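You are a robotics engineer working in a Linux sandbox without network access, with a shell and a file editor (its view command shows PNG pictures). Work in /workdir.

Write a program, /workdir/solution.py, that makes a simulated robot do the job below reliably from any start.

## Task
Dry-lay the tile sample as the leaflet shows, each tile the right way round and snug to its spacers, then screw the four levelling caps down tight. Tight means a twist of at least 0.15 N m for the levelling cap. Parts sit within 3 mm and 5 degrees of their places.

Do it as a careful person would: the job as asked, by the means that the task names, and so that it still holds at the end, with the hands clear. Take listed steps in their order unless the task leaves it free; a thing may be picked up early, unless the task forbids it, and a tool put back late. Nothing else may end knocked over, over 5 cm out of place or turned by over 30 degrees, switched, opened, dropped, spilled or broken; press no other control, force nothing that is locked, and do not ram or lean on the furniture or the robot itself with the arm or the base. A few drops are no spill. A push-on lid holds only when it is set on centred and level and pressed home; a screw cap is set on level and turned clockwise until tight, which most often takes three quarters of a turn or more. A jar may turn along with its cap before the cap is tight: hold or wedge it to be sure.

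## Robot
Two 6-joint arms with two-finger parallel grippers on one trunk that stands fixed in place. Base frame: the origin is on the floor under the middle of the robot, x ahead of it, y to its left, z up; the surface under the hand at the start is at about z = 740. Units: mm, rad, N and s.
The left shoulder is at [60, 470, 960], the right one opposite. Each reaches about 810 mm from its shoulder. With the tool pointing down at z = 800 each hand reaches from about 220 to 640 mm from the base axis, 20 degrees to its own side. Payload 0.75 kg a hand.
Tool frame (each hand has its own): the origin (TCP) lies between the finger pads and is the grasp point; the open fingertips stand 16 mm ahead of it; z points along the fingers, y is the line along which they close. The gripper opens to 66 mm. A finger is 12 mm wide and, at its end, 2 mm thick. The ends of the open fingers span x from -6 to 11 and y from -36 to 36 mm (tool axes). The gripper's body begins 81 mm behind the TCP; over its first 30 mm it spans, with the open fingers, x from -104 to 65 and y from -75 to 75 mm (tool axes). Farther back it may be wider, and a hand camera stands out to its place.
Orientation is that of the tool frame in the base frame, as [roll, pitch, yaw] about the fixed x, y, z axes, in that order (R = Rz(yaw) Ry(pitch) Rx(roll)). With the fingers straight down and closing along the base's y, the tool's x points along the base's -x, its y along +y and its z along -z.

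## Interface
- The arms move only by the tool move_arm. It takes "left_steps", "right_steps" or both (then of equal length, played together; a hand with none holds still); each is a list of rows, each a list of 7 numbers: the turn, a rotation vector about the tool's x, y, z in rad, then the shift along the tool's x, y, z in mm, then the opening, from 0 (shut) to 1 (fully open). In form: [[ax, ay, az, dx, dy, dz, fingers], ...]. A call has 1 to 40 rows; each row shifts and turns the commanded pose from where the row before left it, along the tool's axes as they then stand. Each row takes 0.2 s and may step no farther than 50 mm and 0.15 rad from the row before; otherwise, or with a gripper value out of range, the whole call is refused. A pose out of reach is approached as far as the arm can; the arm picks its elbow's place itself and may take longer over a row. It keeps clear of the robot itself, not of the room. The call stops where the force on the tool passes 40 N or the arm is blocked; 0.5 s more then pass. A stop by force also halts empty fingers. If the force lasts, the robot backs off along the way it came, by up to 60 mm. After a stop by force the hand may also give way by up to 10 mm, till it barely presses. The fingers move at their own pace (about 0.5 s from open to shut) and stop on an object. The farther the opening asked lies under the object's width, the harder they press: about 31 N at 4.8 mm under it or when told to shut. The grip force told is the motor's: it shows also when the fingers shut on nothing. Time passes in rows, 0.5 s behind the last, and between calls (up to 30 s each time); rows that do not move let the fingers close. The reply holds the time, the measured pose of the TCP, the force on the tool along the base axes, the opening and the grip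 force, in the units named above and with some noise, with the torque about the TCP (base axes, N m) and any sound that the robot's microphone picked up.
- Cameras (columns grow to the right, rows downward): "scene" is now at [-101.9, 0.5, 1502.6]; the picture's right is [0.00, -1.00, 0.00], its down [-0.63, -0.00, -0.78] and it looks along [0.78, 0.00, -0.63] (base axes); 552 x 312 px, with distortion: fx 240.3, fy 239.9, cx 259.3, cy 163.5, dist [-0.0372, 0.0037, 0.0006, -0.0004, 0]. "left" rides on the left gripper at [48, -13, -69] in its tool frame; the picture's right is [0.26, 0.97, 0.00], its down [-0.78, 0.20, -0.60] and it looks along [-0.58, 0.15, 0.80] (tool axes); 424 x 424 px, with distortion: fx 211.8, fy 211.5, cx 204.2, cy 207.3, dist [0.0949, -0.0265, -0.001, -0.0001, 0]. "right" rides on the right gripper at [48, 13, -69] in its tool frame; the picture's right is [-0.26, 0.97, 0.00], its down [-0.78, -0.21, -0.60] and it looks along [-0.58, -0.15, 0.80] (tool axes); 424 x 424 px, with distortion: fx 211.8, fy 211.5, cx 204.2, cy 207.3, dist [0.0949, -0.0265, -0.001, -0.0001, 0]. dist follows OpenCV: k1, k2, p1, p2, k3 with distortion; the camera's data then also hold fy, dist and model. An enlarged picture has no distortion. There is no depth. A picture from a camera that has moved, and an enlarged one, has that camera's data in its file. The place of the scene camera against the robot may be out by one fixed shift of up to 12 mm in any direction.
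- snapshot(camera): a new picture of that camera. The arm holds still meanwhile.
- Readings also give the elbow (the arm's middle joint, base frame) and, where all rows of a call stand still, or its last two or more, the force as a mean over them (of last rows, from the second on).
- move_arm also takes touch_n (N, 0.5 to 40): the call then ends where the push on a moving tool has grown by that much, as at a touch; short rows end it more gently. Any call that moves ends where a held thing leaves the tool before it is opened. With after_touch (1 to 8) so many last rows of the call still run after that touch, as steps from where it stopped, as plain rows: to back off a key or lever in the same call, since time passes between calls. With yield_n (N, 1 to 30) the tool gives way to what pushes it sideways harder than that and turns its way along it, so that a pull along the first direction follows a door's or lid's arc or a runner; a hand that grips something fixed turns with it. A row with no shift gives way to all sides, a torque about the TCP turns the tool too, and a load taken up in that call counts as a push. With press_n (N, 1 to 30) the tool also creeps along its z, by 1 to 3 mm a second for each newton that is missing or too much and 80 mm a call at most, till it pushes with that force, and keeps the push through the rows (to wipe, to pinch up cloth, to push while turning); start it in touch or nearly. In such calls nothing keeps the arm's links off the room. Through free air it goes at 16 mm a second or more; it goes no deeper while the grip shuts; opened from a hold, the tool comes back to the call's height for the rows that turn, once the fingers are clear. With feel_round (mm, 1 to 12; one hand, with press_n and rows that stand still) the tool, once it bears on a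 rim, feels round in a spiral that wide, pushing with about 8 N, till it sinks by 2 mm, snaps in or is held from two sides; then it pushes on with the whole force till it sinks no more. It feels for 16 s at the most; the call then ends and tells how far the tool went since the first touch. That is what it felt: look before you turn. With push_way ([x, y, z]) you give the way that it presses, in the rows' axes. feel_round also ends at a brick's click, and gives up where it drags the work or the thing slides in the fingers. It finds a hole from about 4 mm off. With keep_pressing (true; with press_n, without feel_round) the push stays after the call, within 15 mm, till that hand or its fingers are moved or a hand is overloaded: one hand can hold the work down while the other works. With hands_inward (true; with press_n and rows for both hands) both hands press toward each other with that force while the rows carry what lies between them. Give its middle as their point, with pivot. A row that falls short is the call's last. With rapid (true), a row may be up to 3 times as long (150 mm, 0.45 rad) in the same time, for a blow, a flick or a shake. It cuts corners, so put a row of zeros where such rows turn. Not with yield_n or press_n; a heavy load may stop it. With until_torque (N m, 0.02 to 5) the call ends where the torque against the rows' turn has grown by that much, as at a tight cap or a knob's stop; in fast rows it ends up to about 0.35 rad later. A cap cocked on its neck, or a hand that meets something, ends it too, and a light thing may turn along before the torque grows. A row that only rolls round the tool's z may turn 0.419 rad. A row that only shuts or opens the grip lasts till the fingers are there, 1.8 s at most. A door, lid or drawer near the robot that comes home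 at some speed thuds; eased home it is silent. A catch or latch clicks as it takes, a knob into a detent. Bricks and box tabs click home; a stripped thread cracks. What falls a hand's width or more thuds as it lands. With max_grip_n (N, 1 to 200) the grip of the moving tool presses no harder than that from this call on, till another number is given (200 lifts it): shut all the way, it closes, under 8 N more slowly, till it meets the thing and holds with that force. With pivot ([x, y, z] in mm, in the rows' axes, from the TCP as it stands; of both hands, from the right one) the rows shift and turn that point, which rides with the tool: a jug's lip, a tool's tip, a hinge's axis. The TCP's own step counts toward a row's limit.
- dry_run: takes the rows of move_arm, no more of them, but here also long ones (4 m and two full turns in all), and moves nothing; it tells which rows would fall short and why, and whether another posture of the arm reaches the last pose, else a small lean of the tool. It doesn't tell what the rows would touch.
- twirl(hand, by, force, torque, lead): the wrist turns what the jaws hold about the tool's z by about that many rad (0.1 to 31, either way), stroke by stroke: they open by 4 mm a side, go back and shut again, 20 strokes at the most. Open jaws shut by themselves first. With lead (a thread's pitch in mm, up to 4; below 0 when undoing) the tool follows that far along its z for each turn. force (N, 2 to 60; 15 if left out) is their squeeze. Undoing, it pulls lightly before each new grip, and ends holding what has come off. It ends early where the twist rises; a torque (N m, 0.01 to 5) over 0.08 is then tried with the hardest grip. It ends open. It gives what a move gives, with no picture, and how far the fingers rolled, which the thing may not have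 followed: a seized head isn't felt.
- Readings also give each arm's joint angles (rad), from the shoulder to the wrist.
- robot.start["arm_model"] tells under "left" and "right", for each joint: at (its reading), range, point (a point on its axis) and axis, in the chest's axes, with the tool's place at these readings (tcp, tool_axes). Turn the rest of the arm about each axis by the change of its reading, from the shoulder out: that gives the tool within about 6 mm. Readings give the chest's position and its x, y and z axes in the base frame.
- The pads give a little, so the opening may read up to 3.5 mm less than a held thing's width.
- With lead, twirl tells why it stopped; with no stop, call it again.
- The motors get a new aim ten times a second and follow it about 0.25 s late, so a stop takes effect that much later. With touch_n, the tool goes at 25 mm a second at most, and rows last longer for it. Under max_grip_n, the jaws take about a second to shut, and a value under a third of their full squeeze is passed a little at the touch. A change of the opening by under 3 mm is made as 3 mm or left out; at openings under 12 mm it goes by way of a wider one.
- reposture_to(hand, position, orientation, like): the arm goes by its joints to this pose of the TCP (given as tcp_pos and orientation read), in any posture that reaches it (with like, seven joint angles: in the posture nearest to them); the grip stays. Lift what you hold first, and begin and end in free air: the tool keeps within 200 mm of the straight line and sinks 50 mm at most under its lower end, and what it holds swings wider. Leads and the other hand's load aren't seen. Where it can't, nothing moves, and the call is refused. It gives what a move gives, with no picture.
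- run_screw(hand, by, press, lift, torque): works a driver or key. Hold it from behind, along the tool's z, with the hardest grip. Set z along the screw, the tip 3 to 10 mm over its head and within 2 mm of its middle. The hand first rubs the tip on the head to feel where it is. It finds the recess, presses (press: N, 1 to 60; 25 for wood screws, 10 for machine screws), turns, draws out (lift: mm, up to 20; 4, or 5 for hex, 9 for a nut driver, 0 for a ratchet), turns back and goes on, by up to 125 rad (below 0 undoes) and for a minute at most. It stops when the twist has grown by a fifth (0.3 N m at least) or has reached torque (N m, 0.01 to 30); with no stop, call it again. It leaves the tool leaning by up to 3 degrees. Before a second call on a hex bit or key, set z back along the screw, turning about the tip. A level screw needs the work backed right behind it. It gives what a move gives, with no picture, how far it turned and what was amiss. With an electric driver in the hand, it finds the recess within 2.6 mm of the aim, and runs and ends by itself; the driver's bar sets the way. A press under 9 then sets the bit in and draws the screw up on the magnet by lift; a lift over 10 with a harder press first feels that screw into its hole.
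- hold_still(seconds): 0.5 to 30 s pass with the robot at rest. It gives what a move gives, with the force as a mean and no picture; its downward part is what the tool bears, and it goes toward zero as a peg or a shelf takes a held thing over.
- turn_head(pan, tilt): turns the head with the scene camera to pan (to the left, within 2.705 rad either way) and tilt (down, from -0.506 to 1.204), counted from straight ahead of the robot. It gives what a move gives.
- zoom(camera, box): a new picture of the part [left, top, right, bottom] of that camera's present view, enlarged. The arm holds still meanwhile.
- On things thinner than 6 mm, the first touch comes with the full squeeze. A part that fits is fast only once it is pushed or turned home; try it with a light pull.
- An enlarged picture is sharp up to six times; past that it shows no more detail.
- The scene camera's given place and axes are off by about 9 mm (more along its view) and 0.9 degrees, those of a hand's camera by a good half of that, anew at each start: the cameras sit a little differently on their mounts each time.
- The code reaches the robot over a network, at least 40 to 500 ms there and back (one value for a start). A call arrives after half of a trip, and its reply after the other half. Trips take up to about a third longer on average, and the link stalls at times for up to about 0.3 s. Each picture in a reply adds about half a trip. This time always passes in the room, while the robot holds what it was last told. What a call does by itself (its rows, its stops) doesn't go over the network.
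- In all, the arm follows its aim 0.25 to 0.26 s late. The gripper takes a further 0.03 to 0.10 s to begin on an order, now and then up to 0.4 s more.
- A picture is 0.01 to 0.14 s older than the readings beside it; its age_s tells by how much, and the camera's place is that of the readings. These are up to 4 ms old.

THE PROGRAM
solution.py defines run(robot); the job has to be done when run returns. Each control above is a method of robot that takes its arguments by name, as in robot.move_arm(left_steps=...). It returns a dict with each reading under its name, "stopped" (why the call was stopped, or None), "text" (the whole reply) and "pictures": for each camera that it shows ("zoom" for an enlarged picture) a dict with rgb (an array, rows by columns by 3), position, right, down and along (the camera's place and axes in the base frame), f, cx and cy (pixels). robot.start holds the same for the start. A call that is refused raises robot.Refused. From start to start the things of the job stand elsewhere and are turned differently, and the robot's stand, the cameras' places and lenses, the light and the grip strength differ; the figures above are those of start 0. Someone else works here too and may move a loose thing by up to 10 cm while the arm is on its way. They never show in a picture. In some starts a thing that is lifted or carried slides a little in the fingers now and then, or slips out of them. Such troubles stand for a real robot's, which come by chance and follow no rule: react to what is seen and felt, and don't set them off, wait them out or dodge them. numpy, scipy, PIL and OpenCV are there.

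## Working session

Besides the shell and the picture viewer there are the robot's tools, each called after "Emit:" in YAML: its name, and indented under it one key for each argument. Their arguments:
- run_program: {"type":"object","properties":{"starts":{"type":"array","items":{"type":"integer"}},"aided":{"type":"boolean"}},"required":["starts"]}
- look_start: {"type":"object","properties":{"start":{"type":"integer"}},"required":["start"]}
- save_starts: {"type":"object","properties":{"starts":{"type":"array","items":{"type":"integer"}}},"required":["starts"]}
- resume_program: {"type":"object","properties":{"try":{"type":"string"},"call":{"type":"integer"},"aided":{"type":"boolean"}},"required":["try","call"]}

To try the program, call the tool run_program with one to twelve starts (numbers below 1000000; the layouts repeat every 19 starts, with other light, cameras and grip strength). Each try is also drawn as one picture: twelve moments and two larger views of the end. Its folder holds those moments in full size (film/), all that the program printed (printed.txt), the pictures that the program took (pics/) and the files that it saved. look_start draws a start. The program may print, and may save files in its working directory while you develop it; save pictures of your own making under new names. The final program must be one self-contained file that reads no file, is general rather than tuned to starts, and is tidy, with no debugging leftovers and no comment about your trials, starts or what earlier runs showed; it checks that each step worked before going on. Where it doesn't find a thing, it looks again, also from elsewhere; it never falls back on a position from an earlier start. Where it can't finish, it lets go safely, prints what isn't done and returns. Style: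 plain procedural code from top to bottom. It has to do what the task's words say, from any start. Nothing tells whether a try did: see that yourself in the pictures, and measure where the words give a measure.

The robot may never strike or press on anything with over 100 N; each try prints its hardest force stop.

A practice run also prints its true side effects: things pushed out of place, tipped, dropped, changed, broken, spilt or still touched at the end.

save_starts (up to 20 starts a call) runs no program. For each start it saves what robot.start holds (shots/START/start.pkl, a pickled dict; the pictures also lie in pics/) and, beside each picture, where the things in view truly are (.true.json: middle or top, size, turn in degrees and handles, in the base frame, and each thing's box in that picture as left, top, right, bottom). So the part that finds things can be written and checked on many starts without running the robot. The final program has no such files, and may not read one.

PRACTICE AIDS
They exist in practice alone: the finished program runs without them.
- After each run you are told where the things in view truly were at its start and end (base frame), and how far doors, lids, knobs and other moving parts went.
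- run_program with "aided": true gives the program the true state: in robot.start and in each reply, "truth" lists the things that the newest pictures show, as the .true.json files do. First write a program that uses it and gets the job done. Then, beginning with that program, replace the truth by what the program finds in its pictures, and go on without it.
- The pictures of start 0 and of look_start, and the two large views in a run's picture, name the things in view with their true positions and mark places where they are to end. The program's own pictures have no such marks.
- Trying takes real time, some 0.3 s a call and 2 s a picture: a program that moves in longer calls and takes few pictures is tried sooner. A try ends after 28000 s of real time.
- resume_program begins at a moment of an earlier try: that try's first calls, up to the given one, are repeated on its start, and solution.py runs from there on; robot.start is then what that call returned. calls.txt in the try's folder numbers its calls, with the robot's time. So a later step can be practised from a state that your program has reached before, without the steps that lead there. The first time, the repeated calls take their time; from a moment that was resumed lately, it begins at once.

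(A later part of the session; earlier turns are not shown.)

Emit:
run_program:
  starts: [200,201,202,203,204,205,206,207,208,209,210,211]

```text
start 200: the program ran to its end; ended at 1867 s after 1000 calls; force stops 0; side effects: none; picture: runs/053_start200/film.png
truly, at the start (base frame, mm): edge tile middle [358.0, 186.0, 748.0], turned 146.0 degrees; corner tile middle [365.0, 330.0, 748.0], turned -38.0 degrees; edge tile middle [370.0, -387.0, 748.0], turned -30.0 degrees; corner tile middle [362.0, -235.0, 748.0], turned -108.0 degrees; edge tile middle [492.0, 328.0, 748.0], turned 78.0 degrees; corner tile middle [482.0, 198.0, 748.0], turned -108.0 degrees; edge tile middle [556.0, -254.0, 748.0], turned -111.0 degrees; corner tile middle [553.0, -380.0, 748.0], turned 130.0 degrees; levelling cap middle [610.0, 369.0, 754.0], turned 13.0 degrees; levelling cap middle [645.0, 209.0, 754.0], turned 16.0 degrees; levelling cap middle [635.0, -251.0, 754.0], turned 47.0 degrees; levelling cap middle [691.0, -322.0, 754.0], turned -20.0 degrees
truly, at the end (base frame, mm): edge tile middle [429.0, -30.0, 760.0], turned 90.0 degrees; corner tile middle [429.0, 31.0, 760.0], turned 90.0 degrees; edge tile middle [490.0, -91.0, 760.0], turned -180.0 degrees; corner tile middle [551.0, -90.0, 760.0], turned -89.0 degrees; edge tile middle [490.0, 31.0, 760.0], turned 0.0 degrees; corner tile middle [551.0, 30.0, 760.0], turned 0.0 degrees; edge tile middle [551.0, -30.0, 760.0], turned -90.0 degrees; corner tile middle [429.0, -91.0, 760.0], turned -180.0 degrees; levelling cap middle [520.0, 0.0, 782.0], turned -67.0 degrees; levelling cap middle [460.0, 0.0, 782.0], turned -41.0 degrees; levelling cap middle [520.0, -60.0, 782.0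], turned 99.0 degrees; levelling cap middle [460.0, -60.0, 782.0], turned 29.0 degrees
All eight tiles are laid and all four caps are tight.

start 201: the program ran to its end; ended at 1775 s after 993 calls; force stops 0; side effects: none; picture: runs/053_start201/film.png
truly, at the start (base frame, mm): edge tile middle [382.0, 210.0, 748.0], turned -22.0 degrees; corner tile middle [437.0, 409.0, 748.0], turned 67.0 degrees; edge tile middle [414.0, -426.0, 748.0], turned 89.0 degrees; corner tile middle [382.0, -244.0, 748.0], turned -40.0 degrees; edge tile middle [392.0, 307.0, 748.0], turned -156.0 degrees; corner tile middle [492.0, 168.0, 748.0], turned -142.0 degrees; edge tile middle [481.0, -256.0, 748.0], turned 5.0 degrees; corner tile middle [505.0, -396.0, 748.0], turned -2.0 degrees; levelling cap middle [517.0, 382.0, 754.0], turned -173.0 degrees; levelling cap middle [688.0, 240.0, 754.0], turned -138.0 degrees; levelling cap middle [588.0, -241.0, 754.0], turned -129.0 degrees; levelling cap middle [585.0, -423.0, 754.0], turned -49.0 degrees
truly, at the end (base frame, mm): edge tile middle [490.0, 30.0, 760.0], turned 0.0 degrees; corner tile middle [429.0, 30.0, 760.0], turned 90.0 degrees; edge tile middle [490.0, -91.0, 760.0], turned -180.0 degrees; corner tile middle [429.0, -91.0, 760.0], turned 180.0 degrees; edge tile middle [429.0, -30.0, 760.0], turned 90.0 degrees; corner tile middle [551.0, 30.0, 760.0], turned -1.0 degrees; edge tile middle [551.0, -30.0, 760.0], turned -90.0 degrees; corner tile middle [551.0, -91.0, 760.0], turned -89.0 degrees; levelling cap middle [460.0, 0.0, 782.0], turned 111.0 degrees; levelling cap middle [459.0, -61.0, 782.0], turned 164.0 degrees; levelling cap middle [520.0, 0.0, 782.0],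 turned -79.0 degrees; levelling cap middle [520.0, -61.0, 782.0], turned -64.0 degrees
Trying anew: the right arm was stopped: stopped in row 5 (right hand): the held thing left the tool; the commanded pose is now the measured one.
All eight tiles are laid and all four caps are tight.

start 202: the program ran to its end; ended at 1949 s after 1109 calls; force stops 0; side effects: none; picture: runs/053_start202/film.png
truly, at the start (base frame, mm): edge tile middle [384.0, 160.0, 748.0], turned -17.0 degrees; corner tile middle [367.0, 291.0, 748.0], turned 86.0 degrees; edge tile middle [392.0, -388.0, 748.0], turned -57.0 degrees; corner tile middle [445.0, -292.0, 748.0], turned 89.0 degrees; edge tile middle [564.0, 204.0, 748.0], turned 89.0 degrees; corner tile middle [481.0, 212.0, 748.0], turned 70.0 degrees; edge tile middle [527.0, -283.0, 748.0], turned 0.0 degrees; corner tile middle [502.0, -392.0, 748.0], turned 62.0 degrees; levelling cap middle [648.0, 272.0, 754.0], turned -114.0 degrees; levelling cap middle [548.0, 71.0, 754.0], turned -40.0 degrees; levelling cap middle [727.0, -294.0, 754.0], turned 140.0 degrees; levelling cap middle [620.0, -339.0, 754.0], turned 113.0 degrees
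truly, at the end (base frame, mm): edge tile middle [540.0, -20.0, 760.0], turned 0.0 degrees; corner tile middle [478.0, -141.0, 760.0], turned -180.0 degrees; edge tile middle [540.0, -141.0, 760.0], turned -180.0 degrees; corner tile middle [479.0, -20.0, 760.0], turned 90.0 degrees; edge tile middle [479.0, -80.0, 760.0], turned 90.0 degrees; corner tile middle [601.0, -19.0, 760.0], turned -1.0 degrees; edge tile middle [601.0, -80.0, 760.0], turned -90.0 degrees; corner tile middle [601.0, -141.0, 760.0], turned -89.0 degrees; levelling cap middle [509.0, -50.0, 782.0], turned -178.0 degrees; levelling cap middle [509.0, -111.0, 782.0], turned 17.0 degrees; levelling cap middle [570.0, -111.0, 782.0], turned 176.0 degrees; levelling cap middle [570.0, -50.0, 782.0], turned 110.0 degrees
All eight tiles are laid and all four caps are tight.

start 203: the program ran to its end; ended at 1790 s after 1027 calls; force stops 0; side effects: none; picture: runs/053_start203/film.png
truly, at the start (base frame, mm): edge tile middle [398.0, 180.0, 748.0], turned -61.0 degrees; corner tile middle [425.0, 291.0, 748.0], turned 95.0 degrees; edge tile middle [384.0, -305.0, 748.0], turned 157.0 degrees; corner tile middle [399.0, -202.0, 748.0], turned -149.0 degrees; edge tile middle [525.0, 348.0, 748.0], turned 27.0 degrees; corner tile middle [531.0, 257.0, 748.0], turned 3.0 degrees; edge tile middle [493.0, -152.0, 748.0], turned 0.0 degrees; corner tile middle [544.0, -328.0, 748.0], turned -177.0 degrees; levelling cap middle [679.0, 316.0, 754.0], turned 133.0 degrees; levelling cap middle [661.0, 217.0, 754.0], turned -166.0 degrees; levelling cap middle [712.0, -140.0, 754.0], turned -179.0 degrees; levelling cap middle [620.0, -164.0, 754.0], turned 176.0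 degrees
truly, at the end (base frame, mm): edge tile middle [540.0, 81.0, 760.0], turned 0.0 degrees; corner tile middle [479.0, 80.0, 760.0], turned 90.0 degrees; edge tile middle [540.0, -41.0, 760.0], turned -180.0 degrees; corner tile middle [479.0, -41.0, 760.0], turned 180.0 degrees; edge tile middle [601.0, 20.0, 760.0], turned -90.0 degrees; corner tile middle [601.0, 80.0, 760.0], turned -1.0 degrees; edge tile middle [479.0, 19.0, 760.0], turned 90.0 degrees; corner tile middle [601.0, -41.0, 760.0], turned -90.0 degrees; levelling cap middle [510.0, 50.0, 782.0], turned 56.0 degrees; levelling cap middle [571.0, 50.0, 782.0], turned -139.0 degrees; levelling cap middle [510.0, -11.0, 782.0], turned 159.0 degrees; levelling cap middle [570.0, -11.0, 782.0], turned -143.0 degrees
Trying anew: the cap is no longer where it was seen.
All eight tiles are laid and all four caps are tight.

start 204: the program ran to its end; ended at 2140 s after 1121 calls; force stops 0; side effects: none; picture: runs/053_start204/film.png
truly, at the start (base frame, mm): edge tile middle [406.0, 184.0, 748.0], turned -68.0 degrees; corner tile middle [411.0, 447.0, 748.0], turned -86.0 degrees; edge tile middle [463.0, -357.0, 748.0], turned 35.0 degrees; corner tile middle [407.0, -143.0, 748.0], turned -24.0 degrees; edge tile middle [576.0, 403.0, 748.0], turned 170.0 degrees; corner tile middle [573.0, 235.0, 748.0], turned -65.0 degrees; edge tile middle [508.0, -159.0, 748.0], turned 3.0 degrees; corner tile middle [568.0, -274.0, 748.0], turned -155.0 degrees; levelling cap middle [671.0, 372.0, 754.0], turned -95.0 degrees; levelling cap middle [711.0, 225.0, 754.0], turned -51.0 degrees; levelling cap middle [638.0, -172.0, 754.0], turned 155.0 degrees; levelling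 cap middle [649.0, -283.0, 754.0], turned -128.0 degrees
truly, at the end (base frame, mm): edge tile middle [540.0, 81.0, 760.0], turned 0.0 degrees; corner tile middle [479.0, 81.0, 760.0], turned 90.0 degrees; edge tile middle [540.0, -41.0, 760.0], turned -180.0 degrees; corner tile middle [480.0, -41.0, 760.0], turned -179.0 degrees; edge tile middle [601.0, 20.0, 760.0], turned -90.0 degrees; corner tile middle [602.0, 80.0, 760.0], turned -1.0 degrees; edge tile middle [479.0, 20.0, 760.0], turned 90.0 degrees; corner tile middle [601.0, -40.0, 760.0], turned -89.0 degrees; levelling cap middle [570.0, 50.0, 782.0], turned -151.0 degrees; levelling cap middle [510.0, -10.0, 782.0], turned -83.0 degrees; levelling cap middle [570.0, -10.0, 782.0], turned 139.0 degrees; levelling cap middle [510.0, 50.0, 782.0], turned -124.0 degrees
Trying anew: the right arm was stopped: stopped in row 4 (right hand): the held thing left the tool; the commanded pose is now the measured one.
Trying anew: the right arm was stopped: stopped in row 6 (right hand): the held thing left the tool; the commanded pose is now the measured one.
Trying anew: the edge is no longer where it was seen.
Trying anew: the corner did not get down.
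All eight tiles are laid and all four caps are tight.

start 205: the program ran to its end; ended at 1756 s after 973 calls; force stops 0; side effects: none; picture: runs/053_start205/film.png
truly, at the start (base frame, mm): edge tile middle [360.0, 216.0, 748.0], turned -95.0 degrees; corner tile middle [357.0, 329.0, 748.0], turned -123.0 degrees; edge tile middle [337.0, -393.0, 748.0], turned 138.0 degrees; corner tile middle [330.0, -284.0, 748.0], turned 66.0 degrees; edge tile middle [545.0, 356.0, 748.0], turned -15.0 degrees; corner tile middle [480.0, 166.0, 748.0], turned 134.0 degrees; edge tile middle [449.0, -201.0, 748.0], turned 166.0 degrees; corner tile middle [450.0, -363.0, 748.0], turned 59.0 degrees; levelling cap middle [592.0, 272.0, 754.0], turned 140.0 degrees; levelling cap middle [620.0, 192.0, 754.0], turned -96.0 degrees; levelling cap middle [614.0, -215.0, 754.0], turned 145.0 degrees; levelling cap middle [597.0, -326.0, 754.0], turned -65.0 degrees
truly, at the end (base frame, mm): edge tile middle [429.0, -30.0, 760.0], turned 90.0 degrees; corner tile middle [551.0, 30.0, 760.0], turned 0.0 degrees; edge tile middle [490.0, -91.0, 760.0], turned -180.0 degrees; corner tile middle [551.0, -91.0, 760.0], turned -89.0 degrees; edge tile middle [490.0, 31.0, 760.0], turned 0.0 degrees; corner tile middle [429.0, 31.0, 760.0], turned 90.0 degrees; edge tile middle [551.0, -30.0, 760.0], turned -90.0 degrees; corner tile middle [430.0, -91.0, 760.0], turned -179.0 degrees; levelling cap middle [520.0, 0.0, 782.0], turned 69.0 degrees; levelling cap middle [460.0, -60.0, 782.0], turned -159.0 degrees; levelling cap middle [460.0, 0.0, 782.0], turned -160.0 degrees; levelling cap middle [520.0, -60.0, 782.0], turned 19.0 degrees
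Trying anew: the left arm was stopped: stopped in row 4 (left hand): the held thing left the tool; the commanded pose is now the measured one.
All eight tiles are laid and all four caps are tight.

start 206: the program ran to its end; ended at 2069 s after 1043 calls; force stops 0; side effects: none; picture: runs/053_start206/film.png
truly, at the start (base frame, mm): edge tile middle [423.0, 183.0, 748.0], turned 177.0 degrees; corner tile middle [402.0, 297.0, 748.0], turned 115.0 degrees; edge tile middle [467.0, -404.0, 748.0], turned -36.0 degrees; corner tile middle [384.0, -235.0, 748.0], turned -45.0 degrees; edge tile middle [423.0, 395.0, 748.0], turned -114.0 degrees; corner tile middle [576.0, 258.0, 748.0], turned -166.0 degrees; edge tile middle [577.0, -232.0, 748.0], turned 79.0 degrees; corner tile middle [484.0, -265.0, 748.0], turned -120.0 degrees; levelling cap middle [622.0, 384.0, 754.0], turned -52.0 degrees; levelling cap middle [622.0, 184.0, 754.0], turned 71.0 degrees; levelling cap middle [677.0, -129.0, 754.0], turned 171.0 degrees; levelling cap middle [672.0, -226.0, 754.0], turned -109.0 degrees
truly, at the end (base frame, mm): edge tile middle [601.0, 20.0, 760.0], turned -90.0 degrees; corner tile middle [601.0, 80.0, 760.0], turned -1.0 degrees; edge tile middle [479.0, 20.0, 760.0], turned 90.0 degrees; corner tile middle [479.0, -41.0, 760.0], turned -180.0 degrees; edge tile middle [540.0, 80.0, 760.0], turned 0.0 degrees; corner tile middle [479.0, 80.0, 760.0], turned 90.0 degrees; edge tile middle [541.0, -41.0, 760.0], turned -179.0 degrees; corner tile middle [601.0, -41.0, 760.0], turned -90.0 degrees; levelling cap middle [510.0, 50.0, 782.0], turned -45.0 degrees; levelling cap middle [571.0, 50.0, 782.0], turned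 75.0 degrees; levelling cap middle [510.0, -11.0, 782.0], turned -162.0 degrees; levelling cap middle [570.0, -11.0, 782.0], turned -70.0 degrees
All eight tiles are laid and all four caps are tight.

start 207: the program ran to its end; ended at 1632 s after 1031 calls; force stops 0; side effects: none; picture: runs/053_start207/film.png
truly, at the start (base frame, mm): edge tile middle [414.0, 321.0, 748.0], turned 156.0 degrees; corner tile middle [382.0, 418.0, 748.0], turned -68.0 degrees; edge tile middle [476.0, -411.0, 748.0], turned 79.0 degrees; corner tile middle [392.0, -176.0, 748.0], turned 113.0 degrees; edge tile middle [559.0, 373.0, 748.0], turned -47.0 degrees; corner tile middle [564.0, 263.0, 748.0], turned -101.0 degrees; edge tile middle [576.0, -184.0, 748.0], turned -77.0 degrees; corner tile middle [554.0, -315.0, 748.0], turned -79.0 degrees; levelling cap middle [675.0, 368.0, 754.0], turned 174.0 degrees; levelling cap middle [656.0, 194.0, 754.0], turned 26.0 degrees; levelling cap middle [637.0, -274.0, 754.0], turned -169.0 degrees; levelling cap middle [725.0, -349.0, 754.0], turned 72.0 degrees
truly, at the end (base frame, mm): edge tile middle [541.0, 81.0, 760.0], turned -1.0 degrees; corner tile middle [479.0, 80.0, 760.0], turned 90.0 degrees; edge tile middle [479.0, 19.0, 760.0], turned 90.0 degrees; corner tile middle [601.0, -41.0, 760.0], turned -90.0 degrees; edge tile middle [601.0, 20.0, 760.0], turned -90.0 degrees; corner tile middle [601.0, 80.0, 760.0], turned -1.0 degrees; edge tile middle [540.0, -42.0, 760.0], turned -180.0 degrees; corner tile middle [479.0, -41.0, 760.0], turned 180.0 degrees; levelling cap middle [510.0, 50.0, 782.0], turned 98.0 degrees; levelling cap middle [571.0, 50.0, 782.0], turned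 -4.0 degrees; levelling cap middle [570.0, -11.0, 782.0], turned 179.0 degrees; levelling cap middle [510.0, -11.0, 782.0], turned 114.0 degrees
All eight tiles are laid and all four caps are tight.

start 208: the program ran to its end; ended at 1825 s after 1051 calls; force stops 0; side effects: none; picture: runs/053_start208/film.png
truly, at the start (base frame, mm): edge tile middle [405.0, 190.0, 748.0], turned 75.0 degrees; corner tile middle [448.0, 431.0, 748.0], turned 145.0 degrees; edge tile middle [473.0, -349.0, 748.0], turned 92.0 degrees; corner tile middle [435.0, -143.0, 748.0], turned 5.0 degrees; edge tile middle [524.0, 310.0, 748.0], turned -86.0 degrees; corner tile middle [510.0, 194.0, 748.0], turned -56.0 degrees; edge tile middle [554.0, -144.0, 748.0], turned -86.0 degrees; corner tile middle [564.0, -315.0, 748.0], turned 142.0 degrees; levelling cap middle [615.0, 319.0, 754.0], turned -76.0 degrees; levelling cap middle [647.0, 226.0, 754.0], turned -40.0 degrees; levelling cap middle [673.0, -259.0, 754.0], turned -41.0 degrees; levelling cap middle [755.0, -294.0, 754.0], turned 97.0 degrees
truly, at the end (base frame, mm): edge tile middle [540.0, 80.0, 760.0], turned 0.0 degrees; corner tile middle [479.0, 80.0, 760.0], turned 90.0 degrees; edge tile middle [479.0, 20.0, 760.0], turned 90.0 degrees; corner tile middle [601.0, -41.0, 760.0], turned -90.0 degrees; edge tile middle [601.0, 20.0, 760.0], turned -90.0 degrees; corner tile middle [601.0, 80.0, 760.0], turned -1.0 degrees; edge tile middle [540.0, -41.0, 760.0], turned -179.0 degrees; corner tile middle [479.0, -41.0, 760.0], turned 180.0 degrees; levelling cap middle [571.0, 50.0, 782.0], turned -70.0 degrees; levelling cap middle [510.0, 50.0, 782.0], turned -63.0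 degrees; levelling cap middle [570.0, -11.0, 782.0], turned 12.0 degrees; levelling cap middle [510.0, -11.0, 782.0], turned 127.0 degrees
All eight tiles are laid and all four caps are tight.

start 209: the program ran to its end; ended at 1753 s after 1059 calls; force stops 0; side effects: none; picture: runs/053_start209/film.png
truly, at the start (base frame, mm): edge tile middle [435.0, 218.0, 748.0], turned 168.0 degrees; corner tile middle [401.0, 310.0, 748.0], turned 108.0 degrees; edge tile middle [408.0, -304.0, 748.0], turned 94.0 degrees; corner tile middle [421.0, -198.0, 748.0], turned 124.0 degrees; edge tile middle [672.0, 394.0, 748.0], turned -53.0 degrees; corner tile middle [533.0, 260.0, 748.0], turned -163.0 degrees; edge tile middle [546.0, -146.0, 748.0], turned 166.0 degrees; corner tile middle [488.0, -306.0, 748.0], turned 93.0 degrees; levelling cap middle [700.0, 286.0, 754.0], turned -130.0 degrees; levelling cap middle [625.0, 209.0, 754.0], turned 114.0 degrees; levelling cap middle [558.0, -285.0, 754.0], turned 114.0 degrees; levelling cap middle [657.0, -233.0, 754.0], turned -34.0 degrees
truly, at the end (base frame, mm): edge tile middle [601.0, 20.0, 760.0], turned -90.0 degrees; corner tile middle [601.0, 81.0, 760.0], turned 0.0 degrees; edge tile middle [479.0, 19.0, 760.0], turned 90.0 degrees; corner tile middle [479.0, -41.0, 760.0], turned -180.0 degrees; edge tile middle [540.0, 80.0, 760.0], turned 0.0 degrees; corner tile middle [479.0, 81.0, 760.0], turned 90.0 degrees; edge tile middle [540.0, -41.0, 760.0], turned -180.0 degrees; corner tile middle [601.0, -41.0, 760.0], turned -90.0 degrees; levelling cap middle [510.0, -11.0, 782.0], turned -166.0 degrees; levelling cap middle [571.0, 50.0, 782.0], turned 97.0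 degrees; levelling cap middle [510.0, 50.0, 782.0], turned 48.0 degrees; levelling cap middle [570.0, -11.0, 782.0], turned 14.0 degrees
All eight tiles are laid and all four caps are tight.

start 210: the program ran to its end; ended at 1564 s after 951 calls; force stops 0; side effects: none; picture: runs/053_start210/film.png
truly, at the start (base frame, mm): edge tile middle [418.0, 113.0, 748.0], turned 77.0 degrees; corner tile middle [394.0, 248.0, 748.0], turned 30.0 degrees; edge tile middle [423.0, -423.0, 748.0], turned 10.0 degrees; corner tile middle [372.0, -300.0, 748.0], turned -89.0 degrees; edge tile middle [518.0, 334.0, 748.0], turned -134.0 degrees; corner tile middle [531.0, 179.0, 748.0], turned -162.0 degrees; edge tile middle [485.0, -297.0, 748.0], turned -148.0 degrees; corner tile middle [529.0, -396.0, 748.0], turned 127.0 degrees; levelling cap middle [756.0, 247.0, 754.0], turned 89.0 degrees; levelling cap middle [601.0, 71.0, 754.0], turned 59.0 degrees; levelling cap middle [618.0, -231.0, 754.0], turned -63.0 degrees; levelling cap middle [641.0, -340.0, 754.0], turned -88.0 degrees
truly, at the end (base frame, mm): edge tile middle [479.0, -80.0, 760.0], turned 90.0 degrees; corner tile middle [601.0, -20.0, 760.0], turned 0.0 degrees; edge tile middle [540.0, -141.0, 760.0], turned -180.0 degrees; corner tile middle [479.0, -141.0, 760.0], turned 180.0 degrees; edge tile middle [540.0, -19.0, 760.0], turned 0.0 degrees; corner tile middle [479.0, -20.0, 760.0], turned 90.0 degrees; edge tile middle [601.0, -81.0, 760.0], turned -90.0 degrees; corner tile middle [601.0, -141.0, 760.0], turned -90.0 degrees; levelling cap middle [509.0, -111.0, 782.0], turned -65.0 degrees; levelling cap middle [509.0, -50.0, 782.0], turned 73.0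 degrees; levelling cap middle [570.0, -111.0, 782.0], turned -103.0 degrees; levelling cap middle [570.0, -50.0, 782.0], turned -96.0 degrees
Trying anew: the edge is no longer where it was seen.
All eight tiles are laid and all four caps are tight.

start 211: the program ran to its end; ended at 1845 s after 1030 calls; force stops 0; side effects: none; picture: runs/053_start211/film.png
truly, at the start (base frame, mm): edge tile middle [441.0, 226.0, 748.0], turned -69.0 degrees; corner tile middle [430.0, 331.0, 748.0], turned 89.0 degrees; edge tile middle [391.0, -320.0, 748.0], turned -108.0 degrees; corner tile middle [422.0, -177.0, 748.0], turned -104.0 degrees; edge tile middle [539.0, 443.0, 748.0], turned 155.0 degrees; corner tile middle [557.0, 234.0, 748.0], turned -24.0 degrees; edge tile middle [567.0, -175.0, 748.0], turned -180.0 degrees; corner tile middle [525.0, -345.0, 748.0], turned -53.0 degrees; levelling cap middle [548.0, 351.0, 754.0], turned -60.0 degrees; levelling cap middle [647.0, 209.0, 754.0], turned 35.0 degrees; levelling cap middle [702.0, -241.0, 754.0], turned -179.0 degrees; levelling cap middle [663.0, -306.0, 754.0], turned -39.0 degrees
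truly, at the end (base frame, mm): edge tile middle [540.0, 80.0, 760.0], turned 0.0 degrees; corner tile middle [479.0, 80.0, 760.0], turned 91.0 degrees; edge tile middle [479.0, 20.0, 760.0], turned 90.0 degrees; corner tile middle [601.0, -41.0, 760.0], turned -89.0 degrees; edge tile middle [601.0, 20.0, 760.0], turned -90.0 degrees; corner tile middle [601.0, 80.0, 760.0], turned 0.0 degrees; edge tile middle [540.0, -41.0, 760.0], turned -180.0 degrees; corner tile middle [479.0, -41.0, 760.0], turned -179.0 degrees; levelling cap middle [510.0, 50.0, 782.0], turned -93.0 degrees; levelling cap middle [571.0, 50.0, 782.0], turned 33.0 degrees; levelling cap middle [510.0, -11.0, 782.0], turned -159.0 degrees; levelling cap middle [570.0, -11.0, 782.0], turned 15.0 degrees
All eight tiles are laid and all four caps are tight.
```

```bash
cd /workdir && ls runs/053_start204 && ls runs/053_start204/pics | tail -3 && python3 - <<'P'
import glob
from PIL import Image, ImageDraw
ims=[]
for d in sorted(glob.glob('runs/053_start*')):
    f=sorted(glob.glob(d+'/pics/*zoom*.png'),key=lambda s:int(s.split('/')[-1].split('_')[0]))[-1]
    im=Image.open(f).convert('RGB'); w,h=im.size
    im=im.crop((int(w*.2),0,int(w*.8),h)).resize((330,314)); ImageDraw.Draw(im).text((4,4),d[-3:],fill='white'); ims.append(im)
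M=Image.new('RGB',(330*4,314*3))
for i,im in enumerate(ims): M.paste(im,(i%4*330,i//4*314))
M.save('t.png')
P
```

```text
calls.txt
film
film.png
pics
printed.txt
solution.py
905_right.png
950_left.json
950_left.png
```

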